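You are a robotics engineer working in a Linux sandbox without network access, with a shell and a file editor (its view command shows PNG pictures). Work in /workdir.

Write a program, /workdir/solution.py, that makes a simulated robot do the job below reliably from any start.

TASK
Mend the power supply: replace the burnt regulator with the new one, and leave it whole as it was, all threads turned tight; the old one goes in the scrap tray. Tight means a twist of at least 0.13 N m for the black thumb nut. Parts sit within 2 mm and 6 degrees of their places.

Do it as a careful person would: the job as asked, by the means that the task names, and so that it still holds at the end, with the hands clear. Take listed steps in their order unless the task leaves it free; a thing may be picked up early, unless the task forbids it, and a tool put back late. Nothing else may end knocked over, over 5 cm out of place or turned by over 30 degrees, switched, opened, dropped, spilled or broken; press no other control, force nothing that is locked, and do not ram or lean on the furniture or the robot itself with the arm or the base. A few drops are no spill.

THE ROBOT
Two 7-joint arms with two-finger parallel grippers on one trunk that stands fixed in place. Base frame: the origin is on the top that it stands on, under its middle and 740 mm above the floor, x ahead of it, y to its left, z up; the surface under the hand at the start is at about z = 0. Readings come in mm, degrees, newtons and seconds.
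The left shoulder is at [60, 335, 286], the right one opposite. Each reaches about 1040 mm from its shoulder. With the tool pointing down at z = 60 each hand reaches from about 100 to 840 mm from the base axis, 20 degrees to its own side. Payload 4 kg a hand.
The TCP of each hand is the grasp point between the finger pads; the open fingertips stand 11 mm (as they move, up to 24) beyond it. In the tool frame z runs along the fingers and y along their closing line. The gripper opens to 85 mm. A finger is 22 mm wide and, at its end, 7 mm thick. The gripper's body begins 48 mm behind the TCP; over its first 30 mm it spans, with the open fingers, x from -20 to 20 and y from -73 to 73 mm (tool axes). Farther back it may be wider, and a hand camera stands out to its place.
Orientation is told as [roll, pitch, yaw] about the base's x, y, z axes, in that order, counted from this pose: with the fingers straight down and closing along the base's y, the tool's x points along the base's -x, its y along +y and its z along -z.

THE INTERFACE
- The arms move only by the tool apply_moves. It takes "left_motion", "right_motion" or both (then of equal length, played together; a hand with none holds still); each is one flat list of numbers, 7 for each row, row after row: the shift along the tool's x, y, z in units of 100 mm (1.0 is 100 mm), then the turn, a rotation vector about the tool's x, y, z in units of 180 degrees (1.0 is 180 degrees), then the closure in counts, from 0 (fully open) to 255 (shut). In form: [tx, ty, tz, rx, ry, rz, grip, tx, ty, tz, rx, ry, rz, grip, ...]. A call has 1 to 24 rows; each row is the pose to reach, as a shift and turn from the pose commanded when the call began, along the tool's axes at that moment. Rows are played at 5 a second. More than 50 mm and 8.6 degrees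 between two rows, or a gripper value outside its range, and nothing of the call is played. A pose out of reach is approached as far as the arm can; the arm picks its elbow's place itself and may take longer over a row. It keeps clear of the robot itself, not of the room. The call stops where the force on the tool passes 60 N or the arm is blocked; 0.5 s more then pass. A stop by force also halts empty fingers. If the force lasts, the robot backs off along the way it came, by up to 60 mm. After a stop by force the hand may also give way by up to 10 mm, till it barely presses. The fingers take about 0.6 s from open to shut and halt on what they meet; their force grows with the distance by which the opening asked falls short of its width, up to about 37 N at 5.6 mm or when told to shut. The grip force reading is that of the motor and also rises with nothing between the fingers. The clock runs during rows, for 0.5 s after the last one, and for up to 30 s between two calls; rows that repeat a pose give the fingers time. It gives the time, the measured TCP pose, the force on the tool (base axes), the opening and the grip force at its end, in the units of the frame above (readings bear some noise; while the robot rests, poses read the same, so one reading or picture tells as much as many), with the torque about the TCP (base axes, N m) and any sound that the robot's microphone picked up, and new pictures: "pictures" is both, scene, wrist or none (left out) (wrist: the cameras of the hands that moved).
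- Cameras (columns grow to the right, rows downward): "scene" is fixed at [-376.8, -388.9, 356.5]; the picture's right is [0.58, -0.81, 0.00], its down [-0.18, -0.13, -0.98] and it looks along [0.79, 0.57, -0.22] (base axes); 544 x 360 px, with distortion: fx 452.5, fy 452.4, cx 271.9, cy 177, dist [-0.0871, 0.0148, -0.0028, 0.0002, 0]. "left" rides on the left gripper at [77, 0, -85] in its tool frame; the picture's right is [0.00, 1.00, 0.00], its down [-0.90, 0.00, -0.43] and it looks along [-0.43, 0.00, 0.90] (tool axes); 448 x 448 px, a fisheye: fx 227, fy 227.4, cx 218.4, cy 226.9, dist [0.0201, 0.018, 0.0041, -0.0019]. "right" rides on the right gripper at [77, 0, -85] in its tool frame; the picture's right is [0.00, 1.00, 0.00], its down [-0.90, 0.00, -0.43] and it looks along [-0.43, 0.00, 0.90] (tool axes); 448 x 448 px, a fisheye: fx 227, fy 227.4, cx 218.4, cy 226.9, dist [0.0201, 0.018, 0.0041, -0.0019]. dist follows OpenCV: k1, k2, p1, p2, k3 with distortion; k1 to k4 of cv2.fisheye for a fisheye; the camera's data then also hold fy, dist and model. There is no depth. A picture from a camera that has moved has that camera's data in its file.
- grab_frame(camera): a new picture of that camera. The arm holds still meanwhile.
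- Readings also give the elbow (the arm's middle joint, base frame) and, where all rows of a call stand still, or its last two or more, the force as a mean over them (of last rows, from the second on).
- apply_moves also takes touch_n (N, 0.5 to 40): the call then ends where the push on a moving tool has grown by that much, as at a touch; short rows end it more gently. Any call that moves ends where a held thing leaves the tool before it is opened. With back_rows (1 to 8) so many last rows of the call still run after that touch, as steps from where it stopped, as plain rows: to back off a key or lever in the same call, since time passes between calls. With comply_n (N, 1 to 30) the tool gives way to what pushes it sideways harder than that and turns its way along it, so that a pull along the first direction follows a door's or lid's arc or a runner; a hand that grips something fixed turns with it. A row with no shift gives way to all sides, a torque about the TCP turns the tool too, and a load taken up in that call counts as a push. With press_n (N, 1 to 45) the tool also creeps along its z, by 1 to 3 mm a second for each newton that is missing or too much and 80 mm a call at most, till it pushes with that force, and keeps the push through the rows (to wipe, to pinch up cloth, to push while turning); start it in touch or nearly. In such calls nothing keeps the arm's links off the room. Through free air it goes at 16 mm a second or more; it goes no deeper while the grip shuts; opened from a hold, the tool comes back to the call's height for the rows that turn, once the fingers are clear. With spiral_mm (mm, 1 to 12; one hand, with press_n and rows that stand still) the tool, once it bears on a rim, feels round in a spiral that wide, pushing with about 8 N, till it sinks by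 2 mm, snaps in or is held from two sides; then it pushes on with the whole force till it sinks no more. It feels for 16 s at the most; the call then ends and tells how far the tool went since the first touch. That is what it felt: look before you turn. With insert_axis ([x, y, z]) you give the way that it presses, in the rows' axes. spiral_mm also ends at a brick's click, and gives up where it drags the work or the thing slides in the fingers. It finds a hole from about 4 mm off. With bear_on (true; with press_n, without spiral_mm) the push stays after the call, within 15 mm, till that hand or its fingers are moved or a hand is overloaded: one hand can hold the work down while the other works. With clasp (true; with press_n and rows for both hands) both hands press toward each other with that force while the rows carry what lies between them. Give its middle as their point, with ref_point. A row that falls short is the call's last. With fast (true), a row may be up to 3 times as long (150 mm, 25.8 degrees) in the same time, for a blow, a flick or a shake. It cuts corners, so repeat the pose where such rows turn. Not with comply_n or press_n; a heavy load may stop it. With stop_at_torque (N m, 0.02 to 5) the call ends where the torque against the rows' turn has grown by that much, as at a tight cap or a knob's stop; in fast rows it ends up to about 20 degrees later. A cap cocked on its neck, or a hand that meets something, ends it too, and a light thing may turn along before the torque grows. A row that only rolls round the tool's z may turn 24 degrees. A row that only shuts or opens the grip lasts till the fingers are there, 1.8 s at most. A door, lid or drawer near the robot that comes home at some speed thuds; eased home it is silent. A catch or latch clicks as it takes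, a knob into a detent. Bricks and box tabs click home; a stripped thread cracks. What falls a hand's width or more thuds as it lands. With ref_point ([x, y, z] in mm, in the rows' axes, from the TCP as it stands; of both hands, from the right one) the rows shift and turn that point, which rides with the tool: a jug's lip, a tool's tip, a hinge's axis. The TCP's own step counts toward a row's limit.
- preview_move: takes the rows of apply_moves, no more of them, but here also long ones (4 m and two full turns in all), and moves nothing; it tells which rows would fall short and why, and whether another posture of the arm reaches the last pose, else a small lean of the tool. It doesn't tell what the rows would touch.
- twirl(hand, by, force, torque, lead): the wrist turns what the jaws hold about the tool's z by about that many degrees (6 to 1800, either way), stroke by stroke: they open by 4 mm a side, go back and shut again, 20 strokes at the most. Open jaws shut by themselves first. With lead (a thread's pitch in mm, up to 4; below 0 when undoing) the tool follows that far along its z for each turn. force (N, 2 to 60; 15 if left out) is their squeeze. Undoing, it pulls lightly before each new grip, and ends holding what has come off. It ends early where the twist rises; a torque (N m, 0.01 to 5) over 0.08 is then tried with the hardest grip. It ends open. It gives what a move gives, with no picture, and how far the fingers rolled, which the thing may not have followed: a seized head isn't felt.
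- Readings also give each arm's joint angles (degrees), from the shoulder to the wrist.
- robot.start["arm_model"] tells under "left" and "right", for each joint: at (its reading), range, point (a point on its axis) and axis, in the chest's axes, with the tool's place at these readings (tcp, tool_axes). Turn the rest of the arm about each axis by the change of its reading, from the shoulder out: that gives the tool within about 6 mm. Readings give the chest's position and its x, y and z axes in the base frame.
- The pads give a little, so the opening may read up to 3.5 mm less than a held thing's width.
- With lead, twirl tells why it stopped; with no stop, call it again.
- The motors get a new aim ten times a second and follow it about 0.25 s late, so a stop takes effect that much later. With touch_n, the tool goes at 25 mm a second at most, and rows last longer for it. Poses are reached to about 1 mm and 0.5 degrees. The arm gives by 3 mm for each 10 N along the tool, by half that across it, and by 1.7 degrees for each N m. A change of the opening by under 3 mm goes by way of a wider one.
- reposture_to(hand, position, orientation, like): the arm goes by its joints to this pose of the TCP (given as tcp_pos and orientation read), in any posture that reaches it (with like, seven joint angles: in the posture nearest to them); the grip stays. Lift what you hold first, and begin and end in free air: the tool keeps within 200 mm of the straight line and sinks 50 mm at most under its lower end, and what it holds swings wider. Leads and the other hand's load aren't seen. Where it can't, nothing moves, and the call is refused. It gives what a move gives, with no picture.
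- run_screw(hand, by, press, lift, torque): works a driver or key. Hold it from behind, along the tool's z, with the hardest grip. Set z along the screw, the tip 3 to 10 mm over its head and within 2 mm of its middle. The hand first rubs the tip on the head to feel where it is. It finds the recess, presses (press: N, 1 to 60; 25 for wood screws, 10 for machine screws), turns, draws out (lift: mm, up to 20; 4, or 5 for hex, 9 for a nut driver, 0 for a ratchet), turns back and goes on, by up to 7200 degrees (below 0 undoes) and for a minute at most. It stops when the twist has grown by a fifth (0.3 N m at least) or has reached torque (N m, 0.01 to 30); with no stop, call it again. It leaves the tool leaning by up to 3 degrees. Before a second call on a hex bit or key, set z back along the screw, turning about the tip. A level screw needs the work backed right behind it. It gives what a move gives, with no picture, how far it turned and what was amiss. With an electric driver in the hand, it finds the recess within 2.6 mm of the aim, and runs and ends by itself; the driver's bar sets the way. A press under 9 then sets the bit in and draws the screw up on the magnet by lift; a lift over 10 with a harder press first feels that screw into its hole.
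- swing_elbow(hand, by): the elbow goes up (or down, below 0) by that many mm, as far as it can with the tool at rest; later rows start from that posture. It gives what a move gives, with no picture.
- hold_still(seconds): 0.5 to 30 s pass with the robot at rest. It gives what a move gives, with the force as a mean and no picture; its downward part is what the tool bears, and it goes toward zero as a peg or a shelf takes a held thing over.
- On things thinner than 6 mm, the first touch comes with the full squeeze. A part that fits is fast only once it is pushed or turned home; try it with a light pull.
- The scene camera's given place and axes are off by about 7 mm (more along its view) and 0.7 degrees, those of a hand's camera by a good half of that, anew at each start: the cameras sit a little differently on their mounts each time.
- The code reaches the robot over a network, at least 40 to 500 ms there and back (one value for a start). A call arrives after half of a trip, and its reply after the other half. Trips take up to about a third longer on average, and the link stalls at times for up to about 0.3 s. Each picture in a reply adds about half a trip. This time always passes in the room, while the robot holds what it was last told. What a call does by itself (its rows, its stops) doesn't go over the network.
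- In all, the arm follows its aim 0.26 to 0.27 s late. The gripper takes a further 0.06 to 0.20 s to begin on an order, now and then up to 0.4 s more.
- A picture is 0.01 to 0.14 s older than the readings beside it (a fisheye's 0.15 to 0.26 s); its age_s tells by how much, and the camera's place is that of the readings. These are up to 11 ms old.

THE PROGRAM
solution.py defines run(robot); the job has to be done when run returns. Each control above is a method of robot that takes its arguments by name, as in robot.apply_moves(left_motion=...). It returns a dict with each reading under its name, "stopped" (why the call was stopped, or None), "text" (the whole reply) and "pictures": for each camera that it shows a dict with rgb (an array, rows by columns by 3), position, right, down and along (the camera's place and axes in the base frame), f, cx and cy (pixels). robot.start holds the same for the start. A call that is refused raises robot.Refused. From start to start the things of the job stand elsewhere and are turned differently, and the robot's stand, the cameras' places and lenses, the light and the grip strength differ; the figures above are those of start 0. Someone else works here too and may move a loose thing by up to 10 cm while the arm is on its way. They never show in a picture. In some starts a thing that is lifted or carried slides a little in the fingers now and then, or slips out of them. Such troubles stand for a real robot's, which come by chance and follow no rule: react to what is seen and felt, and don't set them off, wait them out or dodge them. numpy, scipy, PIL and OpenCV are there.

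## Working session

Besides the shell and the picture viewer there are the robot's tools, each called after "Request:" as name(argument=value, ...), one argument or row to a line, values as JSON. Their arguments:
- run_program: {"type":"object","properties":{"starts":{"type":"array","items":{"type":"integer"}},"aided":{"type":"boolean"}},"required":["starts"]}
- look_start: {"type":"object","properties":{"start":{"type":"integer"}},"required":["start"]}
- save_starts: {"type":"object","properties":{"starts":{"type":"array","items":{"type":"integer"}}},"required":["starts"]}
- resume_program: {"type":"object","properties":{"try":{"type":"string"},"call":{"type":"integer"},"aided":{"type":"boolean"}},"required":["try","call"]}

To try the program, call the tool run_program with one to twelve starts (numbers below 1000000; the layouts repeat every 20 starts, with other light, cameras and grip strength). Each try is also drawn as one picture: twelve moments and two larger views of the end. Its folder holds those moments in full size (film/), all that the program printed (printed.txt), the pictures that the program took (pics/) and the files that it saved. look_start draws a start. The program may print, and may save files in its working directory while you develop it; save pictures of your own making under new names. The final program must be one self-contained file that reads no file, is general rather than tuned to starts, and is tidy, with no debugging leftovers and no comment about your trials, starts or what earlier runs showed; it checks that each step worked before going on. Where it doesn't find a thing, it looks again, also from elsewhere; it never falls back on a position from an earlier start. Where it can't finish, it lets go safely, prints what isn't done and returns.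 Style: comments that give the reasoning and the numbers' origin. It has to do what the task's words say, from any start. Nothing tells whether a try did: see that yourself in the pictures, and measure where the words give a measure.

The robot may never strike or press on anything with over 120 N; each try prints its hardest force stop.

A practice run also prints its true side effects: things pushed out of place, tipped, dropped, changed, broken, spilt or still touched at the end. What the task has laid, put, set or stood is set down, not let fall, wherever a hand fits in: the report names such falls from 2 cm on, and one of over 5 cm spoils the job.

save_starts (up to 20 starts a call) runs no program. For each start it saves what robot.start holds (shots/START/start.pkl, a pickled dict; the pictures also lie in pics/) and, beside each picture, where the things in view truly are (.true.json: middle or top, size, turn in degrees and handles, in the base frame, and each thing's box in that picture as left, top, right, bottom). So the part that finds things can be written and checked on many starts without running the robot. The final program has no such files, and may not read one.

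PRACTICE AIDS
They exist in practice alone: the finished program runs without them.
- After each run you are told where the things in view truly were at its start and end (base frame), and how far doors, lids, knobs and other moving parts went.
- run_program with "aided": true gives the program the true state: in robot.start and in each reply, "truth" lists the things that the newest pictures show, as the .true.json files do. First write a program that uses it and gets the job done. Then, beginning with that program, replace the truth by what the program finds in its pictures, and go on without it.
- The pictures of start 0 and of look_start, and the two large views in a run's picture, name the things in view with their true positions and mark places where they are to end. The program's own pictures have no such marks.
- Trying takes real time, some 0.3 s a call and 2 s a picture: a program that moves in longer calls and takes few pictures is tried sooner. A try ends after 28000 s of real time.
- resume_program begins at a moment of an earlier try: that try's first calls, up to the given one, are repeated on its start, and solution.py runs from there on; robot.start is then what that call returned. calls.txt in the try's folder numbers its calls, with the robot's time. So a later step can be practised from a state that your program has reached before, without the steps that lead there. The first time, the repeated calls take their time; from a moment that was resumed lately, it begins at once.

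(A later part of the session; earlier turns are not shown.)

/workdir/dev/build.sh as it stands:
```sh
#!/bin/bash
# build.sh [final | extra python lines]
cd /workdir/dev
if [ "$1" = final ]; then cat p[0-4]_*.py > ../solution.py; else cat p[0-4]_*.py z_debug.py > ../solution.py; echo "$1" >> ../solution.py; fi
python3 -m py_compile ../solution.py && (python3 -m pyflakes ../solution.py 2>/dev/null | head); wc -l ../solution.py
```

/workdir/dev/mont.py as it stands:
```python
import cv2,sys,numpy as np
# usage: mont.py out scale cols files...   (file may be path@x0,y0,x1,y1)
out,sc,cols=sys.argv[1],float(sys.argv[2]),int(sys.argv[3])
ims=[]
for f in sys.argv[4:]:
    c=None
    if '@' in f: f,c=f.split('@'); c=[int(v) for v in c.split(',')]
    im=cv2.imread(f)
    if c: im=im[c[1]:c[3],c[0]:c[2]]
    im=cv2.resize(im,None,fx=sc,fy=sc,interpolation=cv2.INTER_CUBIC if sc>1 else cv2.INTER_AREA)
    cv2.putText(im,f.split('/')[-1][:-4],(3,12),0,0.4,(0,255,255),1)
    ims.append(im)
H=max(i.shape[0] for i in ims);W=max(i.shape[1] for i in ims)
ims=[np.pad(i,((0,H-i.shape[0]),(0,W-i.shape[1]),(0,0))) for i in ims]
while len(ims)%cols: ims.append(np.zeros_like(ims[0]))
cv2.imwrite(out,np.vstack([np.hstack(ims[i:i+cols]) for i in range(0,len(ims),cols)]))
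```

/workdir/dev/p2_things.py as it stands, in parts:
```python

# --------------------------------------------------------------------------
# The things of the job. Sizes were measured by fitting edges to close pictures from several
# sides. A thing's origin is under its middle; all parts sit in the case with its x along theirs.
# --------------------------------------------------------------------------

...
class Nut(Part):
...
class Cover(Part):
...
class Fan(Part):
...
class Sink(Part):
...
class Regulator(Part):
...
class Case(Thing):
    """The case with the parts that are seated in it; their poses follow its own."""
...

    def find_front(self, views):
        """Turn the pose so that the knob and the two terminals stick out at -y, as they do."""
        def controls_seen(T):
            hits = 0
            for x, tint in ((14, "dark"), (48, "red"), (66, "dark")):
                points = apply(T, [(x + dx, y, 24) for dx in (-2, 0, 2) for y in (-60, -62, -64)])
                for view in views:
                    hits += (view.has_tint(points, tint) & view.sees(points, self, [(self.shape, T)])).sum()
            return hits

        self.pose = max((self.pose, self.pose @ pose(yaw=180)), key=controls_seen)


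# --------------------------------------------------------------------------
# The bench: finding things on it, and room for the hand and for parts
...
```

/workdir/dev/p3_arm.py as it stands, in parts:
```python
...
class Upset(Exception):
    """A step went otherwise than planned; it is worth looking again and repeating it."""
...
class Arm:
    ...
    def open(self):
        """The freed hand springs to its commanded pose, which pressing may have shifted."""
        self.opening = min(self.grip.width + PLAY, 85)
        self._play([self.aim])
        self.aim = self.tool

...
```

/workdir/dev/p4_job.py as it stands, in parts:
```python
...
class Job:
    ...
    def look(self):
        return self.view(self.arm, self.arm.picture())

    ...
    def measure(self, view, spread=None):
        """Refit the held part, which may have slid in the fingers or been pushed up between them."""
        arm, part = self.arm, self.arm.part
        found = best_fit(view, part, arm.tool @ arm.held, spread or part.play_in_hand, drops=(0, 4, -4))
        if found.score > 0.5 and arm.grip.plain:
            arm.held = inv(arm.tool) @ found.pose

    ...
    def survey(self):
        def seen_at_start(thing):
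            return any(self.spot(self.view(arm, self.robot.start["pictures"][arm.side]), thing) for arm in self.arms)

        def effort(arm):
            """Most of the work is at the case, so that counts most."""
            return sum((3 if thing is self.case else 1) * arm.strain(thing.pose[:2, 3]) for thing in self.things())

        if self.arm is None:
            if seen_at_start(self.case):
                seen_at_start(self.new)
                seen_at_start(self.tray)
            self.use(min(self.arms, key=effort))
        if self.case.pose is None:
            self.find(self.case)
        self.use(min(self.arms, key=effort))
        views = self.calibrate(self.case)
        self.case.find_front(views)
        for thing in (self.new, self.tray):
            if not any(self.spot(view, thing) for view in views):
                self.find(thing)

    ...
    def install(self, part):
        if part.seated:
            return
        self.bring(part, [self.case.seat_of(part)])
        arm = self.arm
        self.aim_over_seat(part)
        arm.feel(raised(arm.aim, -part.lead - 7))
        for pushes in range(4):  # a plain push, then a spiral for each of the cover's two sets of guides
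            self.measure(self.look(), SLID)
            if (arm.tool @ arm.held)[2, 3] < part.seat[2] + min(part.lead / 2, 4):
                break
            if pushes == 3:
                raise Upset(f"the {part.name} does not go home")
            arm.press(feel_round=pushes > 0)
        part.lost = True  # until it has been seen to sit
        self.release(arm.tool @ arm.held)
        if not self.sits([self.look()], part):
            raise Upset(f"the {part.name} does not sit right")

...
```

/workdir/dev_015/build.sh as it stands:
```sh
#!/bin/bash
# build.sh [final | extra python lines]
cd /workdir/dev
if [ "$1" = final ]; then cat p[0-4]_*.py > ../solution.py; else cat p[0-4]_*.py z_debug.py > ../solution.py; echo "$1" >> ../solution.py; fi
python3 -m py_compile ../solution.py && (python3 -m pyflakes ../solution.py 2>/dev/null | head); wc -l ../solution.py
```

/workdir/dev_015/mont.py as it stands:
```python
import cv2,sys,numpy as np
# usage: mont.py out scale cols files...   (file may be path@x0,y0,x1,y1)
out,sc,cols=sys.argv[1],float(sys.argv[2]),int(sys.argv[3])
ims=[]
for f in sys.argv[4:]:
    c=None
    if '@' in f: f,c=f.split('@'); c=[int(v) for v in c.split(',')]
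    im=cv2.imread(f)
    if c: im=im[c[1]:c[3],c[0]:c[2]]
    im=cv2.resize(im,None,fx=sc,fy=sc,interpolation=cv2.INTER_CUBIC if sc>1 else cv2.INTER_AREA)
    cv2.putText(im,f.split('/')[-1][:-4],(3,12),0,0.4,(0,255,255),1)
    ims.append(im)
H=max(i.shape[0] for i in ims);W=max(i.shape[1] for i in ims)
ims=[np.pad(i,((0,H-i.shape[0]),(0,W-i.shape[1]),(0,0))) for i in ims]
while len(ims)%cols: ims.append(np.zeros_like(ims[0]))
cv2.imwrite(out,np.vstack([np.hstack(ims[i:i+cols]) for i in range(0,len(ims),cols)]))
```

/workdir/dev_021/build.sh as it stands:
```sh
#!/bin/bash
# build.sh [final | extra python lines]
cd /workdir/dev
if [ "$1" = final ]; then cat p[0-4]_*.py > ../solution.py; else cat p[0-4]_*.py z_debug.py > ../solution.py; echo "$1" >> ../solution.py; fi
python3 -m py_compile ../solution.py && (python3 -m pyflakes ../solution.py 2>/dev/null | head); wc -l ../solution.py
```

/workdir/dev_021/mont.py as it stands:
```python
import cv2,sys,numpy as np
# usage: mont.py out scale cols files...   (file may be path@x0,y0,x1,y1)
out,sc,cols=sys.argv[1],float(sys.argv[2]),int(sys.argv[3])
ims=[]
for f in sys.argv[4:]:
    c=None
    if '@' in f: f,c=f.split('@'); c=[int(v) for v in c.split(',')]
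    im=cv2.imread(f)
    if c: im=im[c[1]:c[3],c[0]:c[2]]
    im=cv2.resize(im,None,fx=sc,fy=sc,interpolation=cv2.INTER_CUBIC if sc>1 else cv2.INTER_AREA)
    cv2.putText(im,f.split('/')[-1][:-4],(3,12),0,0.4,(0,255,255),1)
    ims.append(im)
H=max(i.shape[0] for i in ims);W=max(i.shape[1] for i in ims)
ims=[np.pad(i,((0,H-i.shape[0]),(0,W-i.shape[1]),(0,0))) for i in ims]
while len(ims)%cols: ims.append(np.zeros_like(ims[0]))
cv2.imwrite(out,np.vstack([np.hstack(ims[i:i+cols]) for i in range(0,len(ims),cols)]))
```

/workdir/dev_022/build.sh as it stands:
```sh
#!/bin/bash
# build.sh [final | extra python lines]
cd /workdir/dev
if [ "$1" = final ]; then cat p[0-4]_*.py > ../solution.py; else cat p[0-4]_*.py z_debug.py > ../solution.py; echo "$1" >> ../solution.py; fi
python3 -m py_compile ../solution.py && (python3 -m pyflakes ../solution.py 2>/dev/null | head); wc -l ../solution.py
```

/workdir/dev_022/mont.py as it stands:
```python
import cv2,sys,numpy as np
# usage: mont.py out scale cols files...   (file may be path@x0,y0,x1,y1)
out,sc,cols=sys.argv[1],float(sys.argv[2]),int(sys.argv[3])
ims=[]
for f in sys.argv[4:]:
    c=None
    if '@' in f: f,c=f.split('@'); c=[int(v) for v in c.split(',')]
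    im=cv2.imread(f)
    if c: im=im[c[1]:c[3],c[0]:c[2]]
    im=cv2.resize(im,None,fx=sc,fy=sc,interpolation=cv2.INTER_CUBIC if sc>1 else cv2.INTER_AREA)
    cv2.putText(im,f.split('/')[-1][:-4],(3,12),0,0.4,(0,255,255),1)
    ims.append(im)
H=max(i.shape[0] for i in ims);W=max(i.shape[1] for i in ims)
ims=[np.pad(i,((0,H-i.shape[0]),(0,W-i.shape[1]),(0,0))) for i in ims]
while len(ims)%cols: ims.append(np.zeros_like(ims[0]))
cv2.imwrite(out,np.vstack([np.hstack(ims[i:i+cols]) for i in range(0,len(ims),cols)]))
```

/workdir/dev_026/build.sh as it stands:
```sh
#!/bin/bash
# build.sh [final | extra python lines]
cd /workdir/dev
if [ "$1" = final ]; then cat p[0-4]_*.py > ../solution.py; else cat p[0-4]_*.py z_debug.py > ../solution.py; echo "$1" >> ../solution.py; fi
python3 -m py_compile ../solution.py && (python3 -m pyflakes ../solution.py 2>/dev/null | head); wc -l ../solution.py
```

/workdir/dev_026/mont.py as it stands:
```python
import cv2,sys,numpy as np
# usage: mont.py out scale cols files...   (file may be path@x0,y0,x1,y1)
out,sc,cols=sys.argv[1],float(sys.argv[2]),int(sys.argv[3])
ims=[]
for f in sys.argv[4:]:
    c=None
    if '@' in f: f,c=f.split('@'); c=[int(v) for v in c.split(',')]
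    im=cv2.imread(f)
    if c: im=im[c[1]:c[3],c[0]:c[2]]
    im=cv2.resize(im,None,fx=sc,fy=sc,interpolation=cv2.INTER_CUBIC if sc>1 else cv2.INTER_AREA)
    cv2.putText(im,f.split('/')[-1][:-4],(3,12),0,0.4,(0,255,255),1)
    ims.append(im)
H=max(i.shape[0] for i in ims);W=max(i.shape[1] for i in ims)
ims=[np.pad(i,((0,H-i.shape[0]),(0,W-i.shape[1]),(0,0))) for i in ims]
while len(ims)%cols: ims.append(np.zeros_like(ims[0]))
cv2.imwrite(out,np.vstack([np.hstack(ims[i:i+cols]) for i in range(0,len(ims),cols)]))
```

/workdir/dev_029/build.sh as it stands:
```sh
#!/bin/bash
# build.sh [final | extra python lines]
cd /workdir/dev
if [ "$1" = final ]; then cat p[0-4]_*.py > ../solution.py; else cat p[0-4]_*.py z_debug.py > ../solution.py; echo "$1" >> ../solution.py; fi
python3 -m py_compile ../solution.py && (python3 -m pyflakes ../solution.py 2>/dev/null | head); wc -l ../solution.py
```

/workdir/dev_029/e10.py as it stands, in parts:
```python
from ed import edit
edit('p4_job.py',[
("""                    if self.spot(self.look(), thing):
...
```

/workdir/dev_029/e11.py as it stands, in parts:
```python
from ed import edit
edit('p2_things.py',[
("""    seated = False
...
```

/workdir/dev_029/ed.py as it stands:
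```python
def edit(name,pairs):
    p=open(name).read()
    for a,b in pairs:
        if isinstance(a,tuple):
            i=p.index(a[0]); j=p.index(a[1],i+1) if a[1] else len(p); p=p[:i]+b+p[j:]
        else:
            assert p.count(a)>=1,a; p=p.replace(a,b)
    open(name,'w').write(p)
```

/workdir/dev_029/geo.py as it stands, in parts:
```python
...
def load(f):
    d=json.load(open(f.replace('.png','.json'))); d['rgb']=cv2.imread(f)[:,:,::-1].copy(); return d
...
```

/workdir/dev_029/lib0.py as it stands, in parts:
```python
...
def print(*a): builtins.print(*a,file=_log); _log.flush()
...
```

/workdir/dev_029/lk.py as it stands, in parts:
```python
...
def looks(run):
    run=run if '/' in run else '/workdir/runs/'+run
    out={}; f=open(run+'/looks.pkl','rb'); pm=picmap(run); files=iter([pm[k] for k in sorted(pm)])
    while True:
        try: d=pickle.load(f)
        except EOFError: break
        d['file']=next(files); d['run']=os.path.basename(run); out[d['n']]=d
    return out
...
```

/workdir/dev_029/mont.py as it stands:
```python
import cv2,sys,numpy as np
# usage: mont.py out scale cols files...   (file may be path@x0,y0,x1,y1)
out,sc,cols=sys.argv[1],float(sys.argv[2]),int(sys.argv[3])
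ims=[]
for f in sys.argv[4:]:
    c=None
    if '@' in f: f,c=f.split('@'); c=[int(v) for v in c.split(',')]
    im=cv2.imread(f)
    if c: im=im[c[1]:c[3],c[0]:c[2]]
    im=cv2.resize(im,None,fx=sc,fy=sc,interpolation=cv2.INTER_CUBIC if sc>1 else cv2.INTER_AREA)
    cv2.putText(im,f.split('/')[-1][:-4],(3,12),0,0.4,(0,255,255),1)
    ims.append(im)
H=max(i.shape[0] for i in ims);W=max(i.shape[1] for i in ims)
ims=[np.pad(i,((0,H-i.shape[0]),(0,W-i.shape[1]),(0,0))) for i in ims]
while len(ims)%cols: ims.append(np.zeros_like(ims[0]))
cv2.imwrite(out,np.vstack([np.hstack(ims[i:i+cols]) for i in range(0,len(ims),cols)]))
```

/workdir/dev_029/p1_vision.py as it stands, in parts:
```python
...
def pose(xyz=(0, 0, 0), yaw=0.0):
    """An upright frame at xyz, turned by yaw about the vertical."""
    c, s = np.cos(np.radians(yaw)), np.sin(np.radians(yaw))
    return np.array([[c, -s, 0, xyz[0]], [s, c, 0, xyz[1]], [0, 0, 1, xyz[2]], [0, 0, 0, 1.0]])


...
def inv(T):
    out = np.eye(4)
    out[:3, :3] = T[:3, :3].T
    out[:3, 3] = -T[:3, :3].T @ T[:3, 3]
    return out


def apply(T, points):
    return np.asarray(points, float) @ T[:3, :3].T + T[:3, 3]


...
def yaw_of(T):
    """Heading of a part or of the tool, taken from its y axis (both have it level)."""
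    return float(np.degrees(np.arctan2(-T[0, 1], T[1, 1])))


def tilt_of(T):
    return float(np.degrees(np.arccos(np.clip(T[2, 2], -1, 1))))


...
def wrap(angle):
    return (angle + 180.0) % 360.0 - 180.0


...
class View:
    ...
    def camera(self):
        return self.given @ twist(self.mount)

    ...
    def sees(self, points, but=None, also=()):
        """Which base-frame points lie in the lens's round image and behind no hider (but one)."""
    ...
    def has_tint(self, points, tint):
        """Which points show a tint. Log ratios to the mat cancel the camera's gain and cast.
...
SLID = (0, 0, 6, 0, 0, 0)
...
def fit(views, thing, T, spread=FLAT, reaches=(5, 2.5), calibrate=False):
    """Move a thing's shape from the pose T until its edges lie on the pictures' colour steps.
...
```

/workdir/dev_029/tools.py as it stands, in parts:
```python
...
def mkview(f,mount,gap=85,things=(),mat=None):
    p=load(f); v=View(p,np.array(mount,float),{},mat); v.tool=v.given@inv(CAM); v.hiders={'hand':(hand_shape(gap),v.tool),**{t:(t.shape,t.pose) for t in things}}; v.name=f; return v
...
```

```bash
cd /workdir; grep -h "spiral_mm" runs/0{18,22,23,24,26,27}_*/log.txt | cut -c1-420 | head -40; echo; for d in runs/02[267]_*; do grep -B3 "sits new regulator" $d/log.txt | grep "measure new" | tail -1; done | cut -c1-200
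```

```text
[358 752]   move {'press_n': 10, 'spiral_mm': 4} [291.7, 146.0, 107.5] [-0.7, 1.0, -99.9] F [-1.0, 1.2, 9.0] T [-0.19, -0.12, 0.07] gap 50.0  the right tool went since the first touch: [0.9, -2.1, 0.1]
[394 816]   move {'press_n': 10, 'spiral_mm': 4} [292.3, 146.5, 136.0] [-0.7, 0.8, 170.4] F [-0.1, 0.6, -0.3] T [0.06, -0.01, -0.01] gap 11.8 stopped in row 3 (right hand): it sank and bears again, or is held from two the right tool went since the first touch: [-5.2, -0.5, -14.1]
[288 536]   move {'press_n': 10, 'spiral_mm': 4} [280.5, 230.9, 78.6] [-0.4, 1.0, -93.2] F [-5.8, 1.6, 10.0] T [-0.07, -0.03, 0.15] gap 35.9  the right tool went since the first touch: [0.0, -0.8, -0.2]
[326 592]   move {'press_n': 10, 'spiral_mm': 4} [280.2, 233.7, 79.0] [0.0, 0.4, -91.8] F [-1.2, -3.1, 11.1] T [0.16, 0.05, 0.0] gap 36.1  the right tool went since the first touch: [-0.5, 0.5, -0.4]
[290 564]   move {'press_n': 10, 'spiral_mm': 4} [290.8, 230.3, 78.3] [-0.2, -0.9, -112.7] F [-0.3, -1.3, 0.9] T [-0.03, 0.0, -0.04] gap 35.9 stopped in row 3 (right hand): it sank and bears again, or is held from two the right tool went since the first touch: [0.6, -0.3, -3.8]
[385 695]   move {'press_n': 10, 'spiral_mm': 4} [291.5, 229.7, 130.0] [0.3, 0.1, -23.4] F [1.0, -1.4, 0.2] T [-0.06, 0.0, 0.02] gap 12.0 stopped in row 3 (right hand): it sank and bears again, or is held from two the right tool went since the first touch: [0.3, -0.5, -11.9]
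[384 717]   move {'press_n': 10, 'spiral_mm': 4} [450.1, 242.5, 128.6] [-0.4, 2.0, -164.7] F [1.3, 6.3, 7.6] T [0.06, -0.05, -0.95] gap 12.8  the left tool went since the first touch: [-0.2, -0.6, -0.6]
[376 599]   move {'press_n': 10, 'spiral_mm': 4} [202.1, 93.7, 129.1] [-0.5, 1.3, -156.2] F [-0.7, -0.6, -0.8] T [0.06, -0.02, 0.01] gap 12.0 stopped in row 3 (right hand): it sank and bears again, or is held from two the right tool went since the first touch: [-4.3, -2.0, -13.9]
[290 508]   move {'press_n': 10, 'spiral_mm': 4} [269.1, 29.3, 77.8] [-0.7, -0.3, 110.8] F [0.2, 0.9, 6.7] T [-0.12, 0.05, 0.01] gap 36.0  the left tool went since the first touch: [-0.2, 0.0, 0.2]
[406 659]   move {'press_n': 10, 'spiral_mm': 4} [394.2, 137.3, 130.5] [0.0, -0.3, 175.2] F [0.7, 0.4, 2.1] T [0.17, 0.08, 0.12] gap 11.8 stopped in row 3 (left hand): it sank and bears again, or is held from two  the left tool went since the first touch: [3.3, -0.6, -12.9]
[355 603]   move {'press_n': 10, 'spiral_mm': 4} [302.7, -51.5, 89.7] [0.0, 0.0, -170.3] F [-1.0, -0.5, 0.4] T [0.02, 0.0, 0.02] gap 50.2 stopped in row 3 (right hand): it sank and bears again, or is held from two the right tool went since the first touch: [0.7, -0.9, -11.9]
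[371 651]   move {'press_n': 10, 'spiral_mm': 4} [140.0, 128.0, 85.3] [0.4, -0.4, 75.0] F [-0.1, -0.9, 1.4] T [-0.03, -0.04, -0.03] gap 50.1 stopped in row 3 (left hand): it sank and bears again, or is held from two  the left tool went since the first touch: [-0.5, -0.3, -11.3]
[434 745]   move {'press_n': 10, 'spiral_mm': 4} [139.4, 127.9, 129.5] [-0.3, 1.2, 167.5] F [-9.1, 1.3, 8.5] T [-0.04, 0.15, -0.71] gap 13.0  the left tool went since the first touch: [-0.2, 0.2, -0.7]
[386 662]   move {'press_n': 10, 'spiral_mm': 4} [240.1, 137.6, 107.1] [0.6, 0.0, -118.5] F [0.7, -0.9, 1.5] T [0.0, -0.02, 0.02] gap 50.0 stopped in row 5 (right hand): it sank and bears again, or is held from two the right tool went since the first touch: [-0.8, -0.2, -6.4]
[372 649]   move {'press_n': 10, 'spiral_mm': 4} [138.9, 126.8, 78.8] [-1.1, -1.8, 74.9] F [1.5, 1.0, 2.0] T [-0.02, -0.02, -0.02] gap 36.3 stopped in row 5 (left hand): it sank and bears again, or is held from two  the left tool went since the first touch: [-0.6, 0.9, -4.1]
[431 776]   move {'press_n': 10, 'spiral_mm': 4} [290.8, 149.3, 78.7] [-0.4, -0.7, -99.4] F [0.5, -1.0, 1.0] T [0.0, -0.04, 0.04] gap 36.1 stopped in row 5 (right hand): it sank and bears again, or is held from two the right tool went since the first touch: [0.4, -0.1, -4.0]
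[429 752]   move {'press_n': 10, 'spiral_mm': 4} [140.8, 127.2, 91.6] [-0.8, 0.5, -105.7] F [-0.8, -0.8, 0.6] T [0.05, -0.01, 0.0] gap 49.7 stopped in row 5 (right hand): it sank and bears again, or is held from two the right tool went since the first touch: [0.8, -0.8, 0.3]
[432 771]   move {'press_n': 10, 'spiral_mm': 4} [140.4, 127.7, 86.8] [-0.4, -0.4, -105.2] F [0.0, 3.3, 5.2] T [0.06, -0.13, -0.13] gap 49.7  the right tool went since the first touch: [-0.2, -0.2, -4.6]
[508 874]   move {'press_n': 10, 'spiral_mm': 4} [140.3, 127.7, 129.5] [-0.2, 1.4, -15.7] F [-0.9, -0.4, 0.1] T [0.04, -0.08, 0.11] gap 11.9 stopped in row 5 (right hand): it sank and bears again, or is held from two the right tool went since the first touch: [1.3, -0.4, 0.0]
[350 630]   move {'press_n': 10, 'spiral_mm': 4} [272.5, -59.5, 81.1] [-0.1, -1.7, -119.0] F [-0.2, 0.0, 0.3] T [-0.01, 0.02, 0.01] gap 36.0 stopped in row 5 (right hand): it sank and bears again, or is held from two the right tool went since the first touch: [0.0, -1.4, -4.0]

[345 560]  measure new regulator 0.83 held [-0.1  0.5 30.3] 289.6 147.8 47.6 -99.4 0.4 TRUE [290. 147.] z48.0 y-99.0 t0
[337 684]  measure new regulator 0.91 held [-2.5 -0.7 30.1] 331.4 229.1 46.8 -47.3 0.2 TRUE [332. 228.] z48.0 y-47.0 t0
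[319 568]  measure new regulator 0.91 held [ 0.2  0.2 28.9] 241.9 136.9 49.4 -118.9 0.3 TRUE [242. 138.] z48.0 y-119.0 t0
[357 582]  measure new regulator 0.90 held [-0.3  0.6 29.5] 290.9 228.5 48.6 -113.8 0.3 TRUE [291. 230.] z48.0 y-114.0 t0
[322 583]  measure new regulator 0.98 held [ 0.3  0.  30.5] 450.3 242.6 47.4 -76.6 0.2 TRUE [450. 243.] z48.0 y-77.0 t0
[335 643]  measure new regulator 0.87 held [-1.6  0.1 29.4] 202.1 91.8 48.6 -66.8 0.1 TRUE [202.  92.] z48.0 y-67.0 t0
[325 603]  measure new regulator 0.88 held [ 1.2  0.  30.4] 269.4 29.1 49.4 -69.6 0.2 TRUE [269.  30.] z48.0 y-70.0 t1
[319 507]  measure new regulator 0.94 held [ 0.7 -0.2 29.7] 394.5 137.3 48.2 -94.9 0.1 TRUE [395. 137.] z48.0 y-95.0 t0
[363 702]  measure new regulator 1.00 held [ 0.2  0.3 31.3] 304.2 -52.0 50.6 10.7 0.0 TRUE [304. -52.] z52.0 y11.0 t0
[374 650]  measure new regulator 0.94 held [-1.  -0.5 30.8] 140.5 128.1 48.1 -105.3 2.1 TRUE [140. 128.] z48.0 y-105.0 t2
[341 587]  measure new regulator 0.96 held [-1.2 -0.6 30.1] 346.9 234.2 47.4 -22.2 0.0 TRUE [346. 235.] z48.0 y-22.0 t0
[433 777]  measure new regulator 0.98 held [-0.1  0.3 29.9] 290.9 148.9 48.8 80.5 0.9 TRUE [291. 148.] z48.0 y81.0 t1
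[324 655]  measure new regulator 0.98 held [ 1.7 -0.4 29.3] 281.1 232.1 48.0 88.2 0.1 TRUE [281. 232.] z48.0 y88.0 t0
[343 581]  measure new regulator 1.00 held [-0.7 -0.3 31.2] 331.8 226.6 47.2 132.9 0.1 TRUE [332. 227.] z48.0 y133.0 t0
[373 600]  measure new regulator 1.00 held [ 1.2 -0.3 30.4] 241.5 137.7 47.4 61.0 0.1 TRUE [241. 137.] z48.0 y61.0 t0
[394 803]  measure new regulator 1.00 held [ 0.8  0.7 31.3] 291.7 228.3 47.4 66.9 0.0 TRUE [292. 230.] z48.0 y67.0 t0
[356 717]  measure new regulator 0.98 held [-0.5 -0.1 29.1] 450.3 243.1 48.2 103.3 0.0 TRUE [450. 242.] z48.0 y103.0 t0
[430 778]  measure new regulator 0.97 held [ 0.2  1.1 30.6] 200.8 92.0 47.7 113.4 0.3 TRUE [202.  92.] z48.0 y114.0 t0
[318 537]  measure new regulator 0.91 held [ 0.  -0.5 30.3] 395.3 136.7 48.0 85.3 0.1 TRUE [395. 137.] z48.0 y85.0 t0
[353 634]  measure new regulator 0.93 held [-1.  -0.1 29.6] 301.6 -51.2 48.5 9.9 0.1 TRUE [303. -51.] z48.0 y10.0 t0
[392 696]  measure new regulator 0.87 held [-2.6  0.8 33.6] 141.2 128.4 50.7 74.4 0.3 TRUE [141. 130.] z52.0 y74.0 t1
[327 520]  measure new regulator 0.91 held [ 0.2  0.3 29.6] 346.3 235.3 48.7 158.0 0.1 TRUE [346. 235.] z48.0 y158.0 t0
[342 583]  measure new regulator 1.00 held [ 1.  -0.4 29.9] 330.8 226.6 48.3 133.5 0.0 TRUE [331. 227.] z48.0 y133.0 t0
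[399 708]  measure new regulator 0.91 held [-0.6 -0.2 29.1] 394.4 136.1 49.2 85.6 0.1 TRUE [394. 137.] z48.0 y86.0 t0
[339 622]  measure new regulator 0.94 held [ 1.8 -0.4 29.3] 301.7 -51.3 48.5 9.5 0.3 TRUE [303. -52.] z48.0 y10.0 t0
[352 631]  measure new regulator 0.61 held [-3.4 -0.1 31.8] 270.2 -63.2 49.5 60.9 1.7 TRUE [271. -62.] z48.0 y61.0 t0
[339 657]  measure new regulator 0.83 held [ 1.8  1.1 28.5] 271.8 209.9 48.7 94.4 0.0 TRUE [271. 209.] z48.0 y94.0 t0
[330 529]  measure new regulator 0.96 held [ 0.3  0.3 29.7] 251.7 -73.6 47.8 73.2 0.4 TRUE [251. -74.] z48.0 y73.0 t0
[332 581]  measure new regulator 0.98 held [-0.8  0.1 30.1] 388.6 235.1 47.6 69.6 0.1 TRUE [388. 235.] z48.0 y70.0 t0
[338 650]  measure new regulator 0.98 held [ 2.  -0.1 29.3] 326.4 191.7 48.6 101.2 0.1 TRUE [326. 192.] z48.0 y101.0 t0
[340 568]  measure new regulator 0.77 held [ 0.2 -0.  29.2] 231.7 167.1 48.0 18.1 0.3 TRUE [232. 167.] z48.0 y18.0 t0
[327 511]  measure new regulator 0.96 held [-0.8 -0.3 29.4] 220.0 94.0 47.8 54.4 0.0 TRUE [221.  94.] z48.0 y55.0 t0
[331 562]  measure new regulator 0.93 held [ 0.4 -0.1 30.5] 280.2 255.6 48.0 38.8 0.2 TRUE [280. 255.] z48.0 y39.0 t0
```

```bash
cd /workdir; for d in runs/022_start89 runs/026_start130; do grep -B12 -A6 -m1 "sits new regulator" $d/log.txt | cut -c1-230; echo; done; python3 dev/mont.py pics/a.png 4 3 $(for n in 385 389 396 476 519 526; do echo runs/028_start146/pics/${n}_right.png@160,190,290,320; done)
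```

```text
[334 658]  track new regulator True 1.00 192.1 175.6 0.0 60.2 0.0 TRUE [192. 177.] z0.0 y60.0 t0
[334 658] PRINT Trying again: the new regulator needs another grip.
[334 658] STEP 7 fit the new regulator real 850
[339 663]  track new regulator True 1.00 192.8 176.6 0.0 60.1 0.0 TRUE [192. 177.] z0.0 y60.0 t0
[342 671]  track new regulator True 0.99 192.5 176.6 0.0 59.9 0.0 TRUE [192. 177.] z0.0 y60.0 t0
[345 676]  hold new regulator right 192.4 176.2 30.3 -120.4 179.7 turn -16 held [ 0.2  0.  30.3] gap 36.0 F [0.1, 0.3, 0.5]
[353 687]  track power supply True 0.99 304.9 -52.3 0.0 10.4 0.0 TRUE [304.  -52.1] z0.0 y10.0 t0
[353 687]  measure new regulator 0.87 held [-0.6 -0.  32.2] 303.9 -52.0 133.2 10.6 0.2 TRUE [304. -52.] z135.0 y11.0 t0
[357 694]  track power supply True 0.95 304.8 -52.3 0.0 10.5 0.0 TRUE [304.  -52.1] z0.0 y10.0 t0
[357 694]  measure new regulator 1.00 held [ 0.2  0.3 30.8] 306.6 -52.8 64.4 10.2 0.1 TRUE [306. -53.] z65.0 y10.0 t0
[361 701]   move {'touch_n': 4} [303.8, -51.8, 81.8] [0.0, 0.2, -169.3] F [-1.1, 0.0, -1.0] T [-0.04, 0.01, 0.02] gap 36.0 stopped in row 5 (right hand): the force on the tool changed by as much as 
[363 702]  measure new regulator 1.00 held [ 0.2  0.3 31.3] 304.2 -52.0 50.6 10.7 0.0 TRUE [304. -52.] z52.0 y11.0 t0
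[367 707]  sits new regulator True 304.9 -52.1 0.0 10.5 0.0 0.99 [0.2 0.2 0.  0.  0.  0.1] TRUE [304. -52.] z48.0 y10.0 t0
[367 707] STEP 8 fit the heat sink real 907
[372 714]  track heat sink True 0.98 311.1 187.5 0.0 59.9 0.0 TRUE [310. 188.] z0.0 y60.0 t0
[375 721]  track heat sink True 0.97 311.0 187.7 0.0 59.8 0.0 TRUE [310. 188.] z0.0 y60.0 t0
[379 728]  hold heat sink right 310.7 187.8 23.6 -120.1 179.9 turn -4 held [ 0.1  0.  23.6] gap 50.4 F [0.7, 0.1, 0.7]
[387 739]  track power supply True 0.97 304.6 -52.5 0.0 10.5 0.0 TRUE [304.  -52.1] z0.0 y10.0 t0
[387 739]  measure heat sink 0.96 held [ 0.7  0.4 22.8] 305.1 -52.5 135.5 10.7 0.3 TRUE [304. -52.] z134.0 y11.0 t0

[319 558]  track scrap tray True 0.87 284.5 -104.9 0.0 53.5 0.0 TRUE [ 282. -105.] z0.0 y54.0 t0
[319 558]  measure burnt regulator 0.90 held [-0.6  0.8 31. ] 280.7 -106.1 132.7 53.7 0.2 TRUE [ 280. -105.] z135.0 y-126.0 t0
[321 567]   move {'touch_n': 4} [283.5, -103.9, 32.9] [-0.3, 0.4, -126.2] F [-0.1, -0.5, -0.1] T [-0.01, 0.0, -0.02] gap 36.1 stopped in row 10 (right hand): the force on the tool changed by as much as
[325 571]  track burnt regulator True 1.00 284.1 -103.5 4.0 53.5 0.0 TRUE [ 284. -104.] z4.0 y-126.0 t0
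[325 571] STEP 7 fit the new regulator real 680
[326 571]  grip new regulator right w36 plain True rest 0 tool 276.4 -249.3 29.7 90.4 180.0 z-of-x 0.00 z-of-y 0.00
[330 578]  track new regulator True 1.00 277.4 -247.9 0.0 -89.4 0.0 TRUE [ 277. -248.] z0.0 y-89.0 t0
[333 585]  track new regulator True 1.00 277.6 -248.0 0.0 -89.4 0.0 TRUE [ 277. -248.] z0.0 y-89.0 t0
[338 593]  hold new regulator right 278.2 -247.7 29.9 90.4 179.6 turn -111 held [ 0.3  0.  29.9] gap 36.1 F [-0.4, 0.1, 0.7]
[343 602] DROPPED new regulator rows 24 206.5 -52.0 135.1 -3.7 0.1
[343 602] PRINT Trying again: the new regulator slipped out.
[363 624]  hunt new regulator 4 0.94 n298 [210.2 -56.1   7. ] t0 TRUE [209.0, -56.0, 7.0] t0 y-4.0
[363 624]  sits new regulator False 141.0 127.3 0.0 74.4 0.0 0.50 [-0.9 -0.1  0.   0.   0.   0.1] TRUE [209. -56.] z0.0 y-4.0 t0
[363 624]  note new regulator standing 210.2 -56.1 0.0 -4.2 0.0
[363 624] STEP 7 fit the new regulator real 818
[364 624]  grip new regulator right w36 plain True rest 0 tool 210.2 -56.1 29.7 175.8 180.0 z-of-x 0.00 z-of-y 0.00
[369 663]  track new regulator True 1.00 210.4 -55.9 0.0 -4.2 0.0 TRUE [209. -56.] z0.0 y-4.0 t0
[372 669]  track new regulator True 0.72 210.9 -56.0 0.0 -4.5 0.0 TRUE [209. -56.] z0.0 y-4.0 t0
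[376 675]  hold new regulator right 210.6 -56.0 30.0 175.5 179.9 turn -66 held [ 0.2  0.  30. ] gap 36.2 F [-0.1, 0.0, 0.2]
```

View /workdir/pics/a.png

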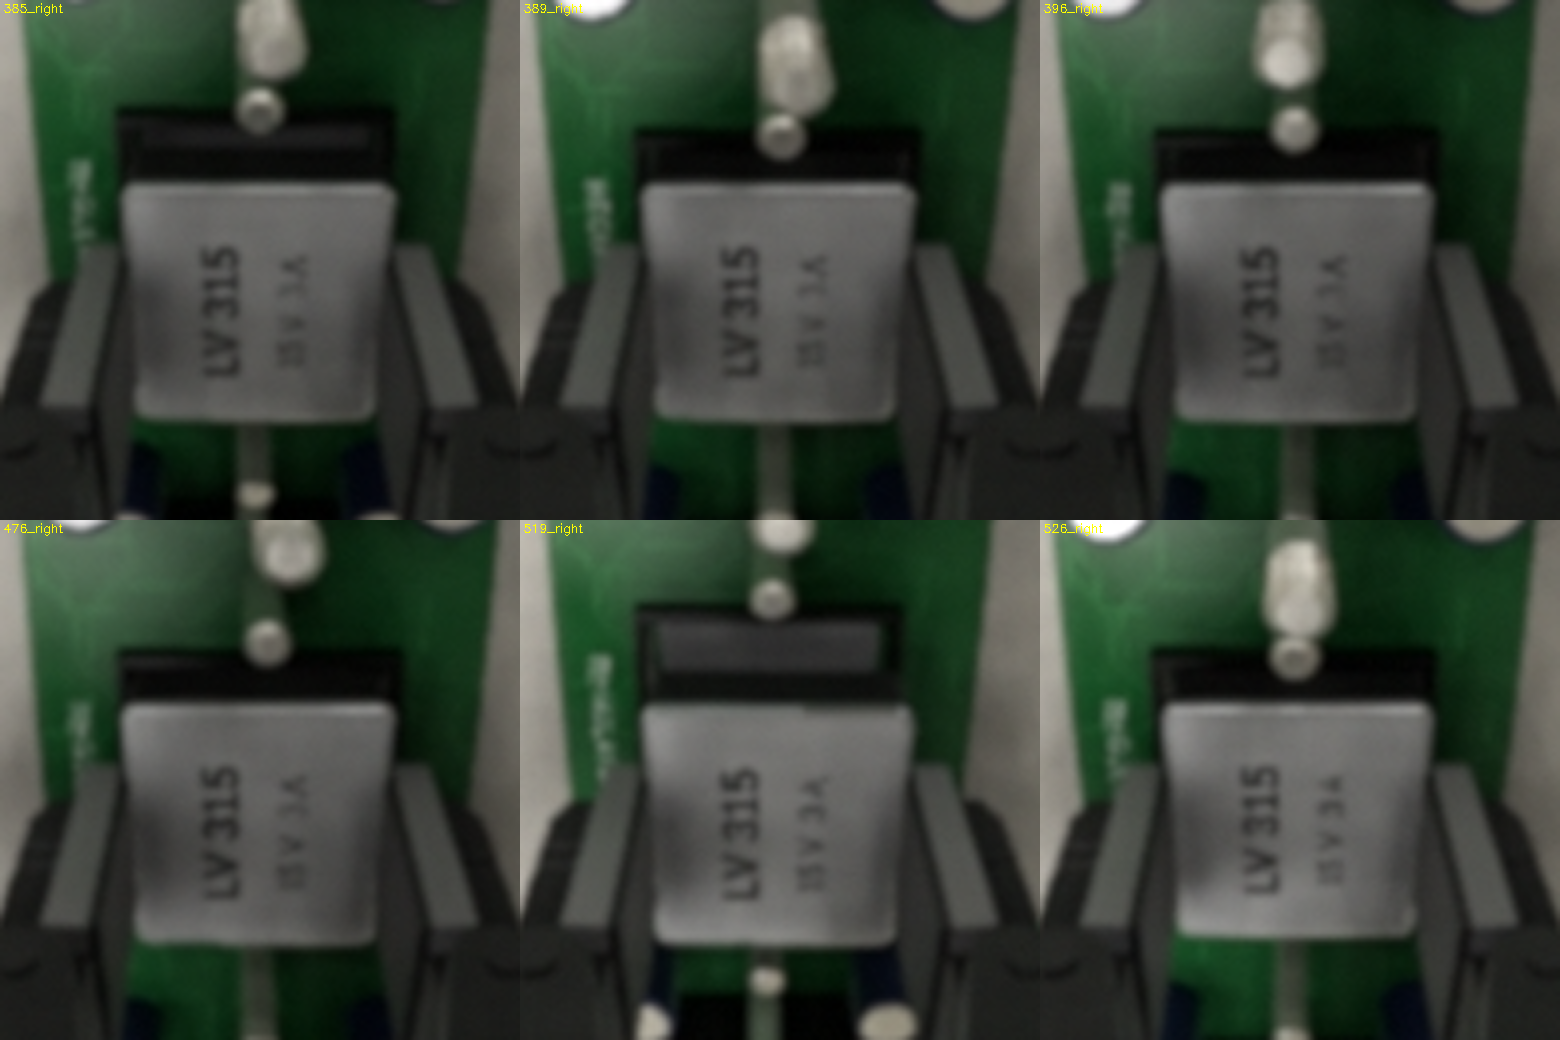

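```bash
cd /workdir/dev; export OMP_NUM_THREADS=1; cat > t23.py <<'EOF'
from tools import *
import pickle,collections
N={'new regulator':'regulator','cover':'supply cover','fan':'cooling fan','first nut':'black thumb nut','second nut':'black thumb nut'}
H={'new regulator':7,'burnt regulator':7,'cover':36,'fan':7.5,'heat sink':14,'first nut':6,'second nut':6}
rows=collections.defaultdict(list)
for d in sorted(sum((glob.glob('/workdir/runs/'+p) for p in sys.argv[1:]),[])):
    try: f=open(d+'/looks.pkl','rb')
    except OSError: continue
    last=None
    try:
        while True:
            L=pickle.load(f)
            if not L['part'] or tilt_of(L['tool'])<170: last=None; continue
            c=[t for t in L['truth'] if t['name']==N.get(L['part'],L['part']) and 'centre' in t]
            if not c: continue
            mid=apply(L['tool']@L['held'],(0,0,H[L['part']]))
            t=min(c,key=lambda t:np.linalg.norm(mid-t['centre']))
            e=L['tool'][:3,:3].T@(np.array(t['centre'])-mid)
            first=last!=L['part']; last=L['part']
            if np.linalg.norm(e)<25: rows[L['part'],first].append((d[14:],L['n'],*e,t['tilt']))
    except EOFError: pass
for k in sorted(rows):
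    a=np.array([r[2:] for r in rows[k]]); print(k,len(a),'mean',a.mean(0).round(1),'sd',a.std(0).round(1),'p95',np.percentile(np.abs(a),95,axis=0).round(1))
print('slides (first look after pick, true minus assumed, tool axes)')
for k in sorted(rows):
    if k[1]:
        for r in rows[k]:
            if abs(r[2])>2.2 or abs(r[4])>2.5: print(k[0],r[:2],np.round(r[2:],1))
EOF
python3 t23.py '016_*' '018_*' '019_*' '021_*' '022_*' '023_*' '024_*' '026_*' '027_*'
```

```text
('burnt regulator', True) 76 mean [0.4 0.  0.2 3.3] sd [ 0.9  0.3  0.8 15.7] p95 [1.6 0.6 1.4 1.8]
('cover', False) 108 mean [-0.1 -0.1  0.2  0.1] sd [0.7 0.6 0.7 0.3] p95 [1.4 1.  0.9 1. ]
('cover', True) 121 mean [-0.   0.   0.1  0. ] sd [0.7 0.3 1.2 0.2] p95 [1.3 0.6 0.7 0. ]
('fan', False) 101 mean [-0.1 -0.2  0.1  0.3] sd [0.7 0.6 0.5 0.4] p95 [1.5 1.2 1.  1. ]
('fan', True) 118 mean [-0.   0.1  0.3  0.2] sd [0.7 0.3 1.5 0.4] p95 [1.3 0.5 4.5 1. ]
('first nut', False) 41 mean [-0.3 -0.1 -0.4  2. ] sd [0.7 0.3 1.4 2. ] p95 [1.4 0.5 2.7 5. ]
('first nut', True) 119 mean [-0.2  0.   0.1  1.2] sd [1.  0.3 1.  1.8] p95 [1.8 0.5 1.8 4.1]
('heat sink', False) 119 mean [-0.5 -0.1  1.3  0.1] sd [0.7 0.6 0.5 0.3] p95 [1.7 1.3 2.1 1. ]
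('heat sink', True) 119 mean [ 0.3 -0.   0.2  0.2] sd [0.7 0.3 0.9 0.4] p95 [1.4 0.6 2.  1. ]
('new regulator', False) 136 mean [ 0.3 -0.1  0.1  0.3] sd [0.9 0.6 1.  0.6] p95 [1.7 1.2 2.1 2. ]
('new regulator', True) 64 mean [0.2 0.  0.4 0.4] sd [0.9 0.3 0.9 0.9] p95 [1.5 0.6 1.8 2. ]
('second nut', False) 59 mean [-0.4 -0.  -0.2  1.6] sd [0.6 0.3 0.8 2.1] p95 [1.4 0.6 1.6 6. ]
('second nut', True) 105 mean [0.1 0.  0.1 1.2] sd [0.9 0.3 0.8 1.7] p95 [1.8 0.5 1.7 4. ]
slides (first look after pick, true minus assumed, tool axes)
burnt regulator ('018_start46', 250) [0.4 0.1 3.9 0. ]
burnt regulator ('023_start111', 490) [ 3.8 -0.1 -0.2 81. ]
burnt regulator ('023_start111', 536) [ 4.9  0.1  2.3 79. ]
burnt regulator ('024_start111', 459) [0.1 0.5 4.1 1. ]
burnt regulator ('027_start129', 306) [ 0.2 -0.8  2.7  0. ]
cover ('016_start10', 180) [ 0.7 -0.3  5.3  1. ]
cover ('018_start40', 385) [-0.2  0.3  5.7  1. ]
cover ('022_start80', 443) [-0.9  0.1  5.7  0. ]
cover ('023_start111', 274) [0.4 0.5 5.7 0. ]
cover ('027_start136', 234) [ 0.2 -0.1  5.2  1. ]
fan ('018_start40', 206) [-0.8  0.1  5.9  2. ]
fan ('018_start42', 353) [0.7 0.1 4.5 1. ]
fan ('022_start80', 404) [0.5 0.4 4.9 1. ]
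fan ('022_start84', 417) [ 0.1 -0.2  4.6  0. ]
fan ('022_start88', 376) [-0.2 -0.5  4.5  1. ]
fan ('026_start120', 495) [0.1 0.6 6.5 1. ]
fan ('026_start123', 431) [ 0.6 -0.2  3.8  2. ]
fan ('026_start126', 245) [ 0.6 -0.   2.6  0. ]
fan ('027_start128', 245) [-0.2 -0.2  4.9  1. ]
fan ('027_start135', 243) [-0.5 -0.2  7.2  0. ]
first nut ('016_start5', 91) [2.5 0.  0.6 1. ]
first nut ('018_start42', 413) [-1.5 -0.2 -3.7  1. ]
first nut ('018_start49', 98) [ 0.6  0.1 -3.1  0. ]
first nut ('022_start87', 105) [ 0.   0.  -3.7  0. ]
heat sink ('018_start49', 345) [-0.5 -0.   3.9  0. ]
heat sink ('022_start80', 283) [ 1.3 -0.2  3.7  1. ]
heat sink ('023_start106', 452) [ 0.7 -0.5  2.5  0. ]
heat sink ('027_start129', 363) [1.  0.1 4.9 1. ]
heat sink ('027_start136', 282) [ 1.3 -0.4  4.4  1. ]
new regulator ('026_start120', 393) [-0.2  0.3  2.9  3. ]
new regulator ('026_start130', 384) [-2.3 -0.4  1.8  1. ]
new regulator ('027_start132', 337) [-1.2 -0.1  2.9  2. ]
second nut ('022_start88', 525) [-0.9 -0.  -2.7  0. ]
second nut ('026_start126', 868) [-0.  -0.1 -2.6  2. ]
second nut ('027_start135', 194) [2.2 0.  1.1 1. ]
```

```bash
cd /workdir/dev; export OMP_NUM_THREADS=1; cat > e31.py <<'EOF'
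from ed import edit
edit('p2_things.py',[
(('''    def find_front(self, views):''','''

# --------------------------------------------------------------------------
# The bench'''),'''    def find_front(self, views):
        """Turn the pose so that the knob and the two terminals stick out at -y, as they do, and tell
        whether that was plain to see. It settles which way round the new regulator goes."""
        def controls_seen(T):
            hits = 0
            for view, (x, tint) in product(views, ((14, "dark"), (48, "red"), (66, "dark"))):
                if apply(inv(T), view.camera()[:3, 3])[1] < 0:  # from behind, the case hides them
                    points = apply(T, [(x + dx, y, 24) for dx in (-2, 0, 2) for y in (-60, -62, -64)])
                    hits += (view.has_tint(points, tint) & view.sees(points, but=self)).sum()
            return hits

        back, self.pose = sorted((self.pose, self.pose @ pose(yaw=180)), key=controls_seen)
        return controls_seen(self.pose) > controls_seen(back) + 5
'''),
])
edit('p4_job.py',[
('''        self.case.find_front(views)
''','''        if not self.case.find_front(views):
            raise Upset("the front of the power supply was not made out")
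'''),
('''            self.measure(self.look(), SLID)
            if (arm.tool @ arm.held)[2, 3] < part.seat[2] + min(part.lead / 2, 4):
''','''            self.measure(self.look(), SLID)
            # Its height is seen to 1 mm, at worst 3, and the lowest guides hold it up by 4. So the
            # longer it cannot be sunk, the more it gets the benefit of the doubt.
            if (arm.tool @ arm.held)[2, 3] < part.seat[2] + 2 + pushes:
'''),
])
EOF
python3 e31.py; sed -n '/def find_front/,/^CELL =/p' p2_things.py; cat > t24.py <<'EOF'
from tools import *
TR={140:(290,148,-100),141:(280,233,-92),142:(332,228,-47),143:(241,138,-119),144:(290,230,-114),145:(450,243,-76),146:(202,94,-66),147:(270,29,-69),148:(395,137,-95),149:(303,-51,10),150:(139,129,-105),151:(346,236,-22)}
for s,(x,y,yaw) in TR.items():
    d=f'/workdir/runs/028_start{s}/pics/'; fs=sorted(f for f in glob.glob(d+'*.png') if not os.path.basename(f).startswith('000'))[:4]
    parts=[Regulator(True),Regulator(False),Sink(),Fan(),Cover(),Nut('a',52),Nut('b',-52)]
    for p in parts: p.seated=p is not parts[1]
    case=Case(parts); mount=np.zeros(6); vs=[mkview(f,mount) for f in fs]
    for v in vs: v.mount=mount
    f=fit(vs,case,pose((x,y,0),yaw),reaches=(10,8,6,4,2.5,2),calibrate=True)
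    out=[]
    for turn in (0,180):
        case.pose=f.pose@pose(yaw=turn); ok=case.find_front(vs); out.append((bool(ok),round(wrap(yaw_of(case.pose)-yaw))))
    def cs(T):
        return [[int((v.has_tint(p,t)&v.sees(p,but=case)).sum()) for xx,t in ((14,"dark"),(48,"red"),(66,"dark")) for p in [apply(T,[(xx+dx,yy,24) for dx in (-2,0,2) for yy in (-60,-62,-64)])]] for v in vs if apply(inv(T),v.camera()[:3,3])[1]<0]
    print(s,round(f.score,2),out,cs(f.pose),cs(f.pose@pose(yaw=180)))
EOF
python3 t24.py
```

```text
    def find_front(self, views):
        """Turn the pose so that the knob and the two terminals stick out at -y, as they do, and tell
        whether that was plain to see. It settles which way round the new regulator goes."""
        def controls_seen(T):
            hits = 0
            for view, (x, tint) in product(views, ((14, "dark"), (48, "red"), (66, "dark"))):
                if apply(inv(T), view.camera()[:3, 3])[1] < 0:  # from behind, the case hides them
                    points = apply(T, [(x + dx, y, 24) for dx in (-2, 0, 2) for y in (-60, -62, -64)])
                    hits += (view.has_tint(points, tint) & view.sees(points, but=self)).sum()
            return hits

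        back, self.pose = sorted((self.pose, self.pose @ pose(yaw=180)), key=controls_seen)
        return controls_seen(self.pose) > controls_seen(back) + 5


# --------------------------------------------------------------------------
# The bench: finding things on it, and room for the hand and for parts
# --------------------------------------------------------------------------

CELL = 3.0
140 0.84 [(True, 0), (True, 0)] [[9, 6, 8], [9, 9, 9]] [[0, 0, 0], [3, 0, 0]]
141 0.89 [(True, 0), (True, 0)] [[9, 9, 9], [9, 9, 9]] [[0, 0, 0], [0, 0, 0]]
142 0.84 [(True, 0), (True, 0)] [[9, 9, 9], [9, 9, 9]] [[0, 0, 0], [0, 0, 0]]
143 0.85 [(True, 0), (True, 0)] [[9, 9, 9], [9, 9, 7]] [[0, 0, 0], [0, 0, 0]]
144 0.81 [(True, 0), (True, 0)] [[9, 9, 9], [9, 9, 9]] [[0, 0, 0], [0, 0, 0]]
145 0.87 [(True, 0), (True, 0)] [[9, 9, 9], [5, 3, 4]] [[0, 0, 0], [3, 0, 0]]
146 0.77 [(True, 0), (True, 0)] [[9, 9, 9]] [[0, 0, 0], [0, 0, 0], [0, 0, 0]]
147 0.86 [(True, 0), (True, 0)] [[9, 9, 9], [9, 9, 9]] [[0, 0, 0], [0, 0, 0]]
148 0.85 [(True, 0), (True, 0)] [[9, 9, 9], [5, 3, 3]] [[0, 0, 0], [4, 0, 2]]
149 0.91 [(True, 0), (True, 0)] [[9, 9, 6]] [[0, 0, 0], [0, 0, 0], [0, 0, 0]]
150 0.86 [(True, 0), (True, 0)] [[7, 9, 9], [7, 9, 6]] [[1, 0, 0], [0, 0, 0]]
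151 0.91 [(True, 0), (True, 0)] [[9, 9, 9], [9, 9, 9]] [[0, 0, 0], [0, 0, 0]]
```

```bash
cd /workdir/dev; ./build.sh final; awk 'length>120{print FILENAME":"FNR": "$0}' ../solution.py
```

```text
1891 ../solution.py
```

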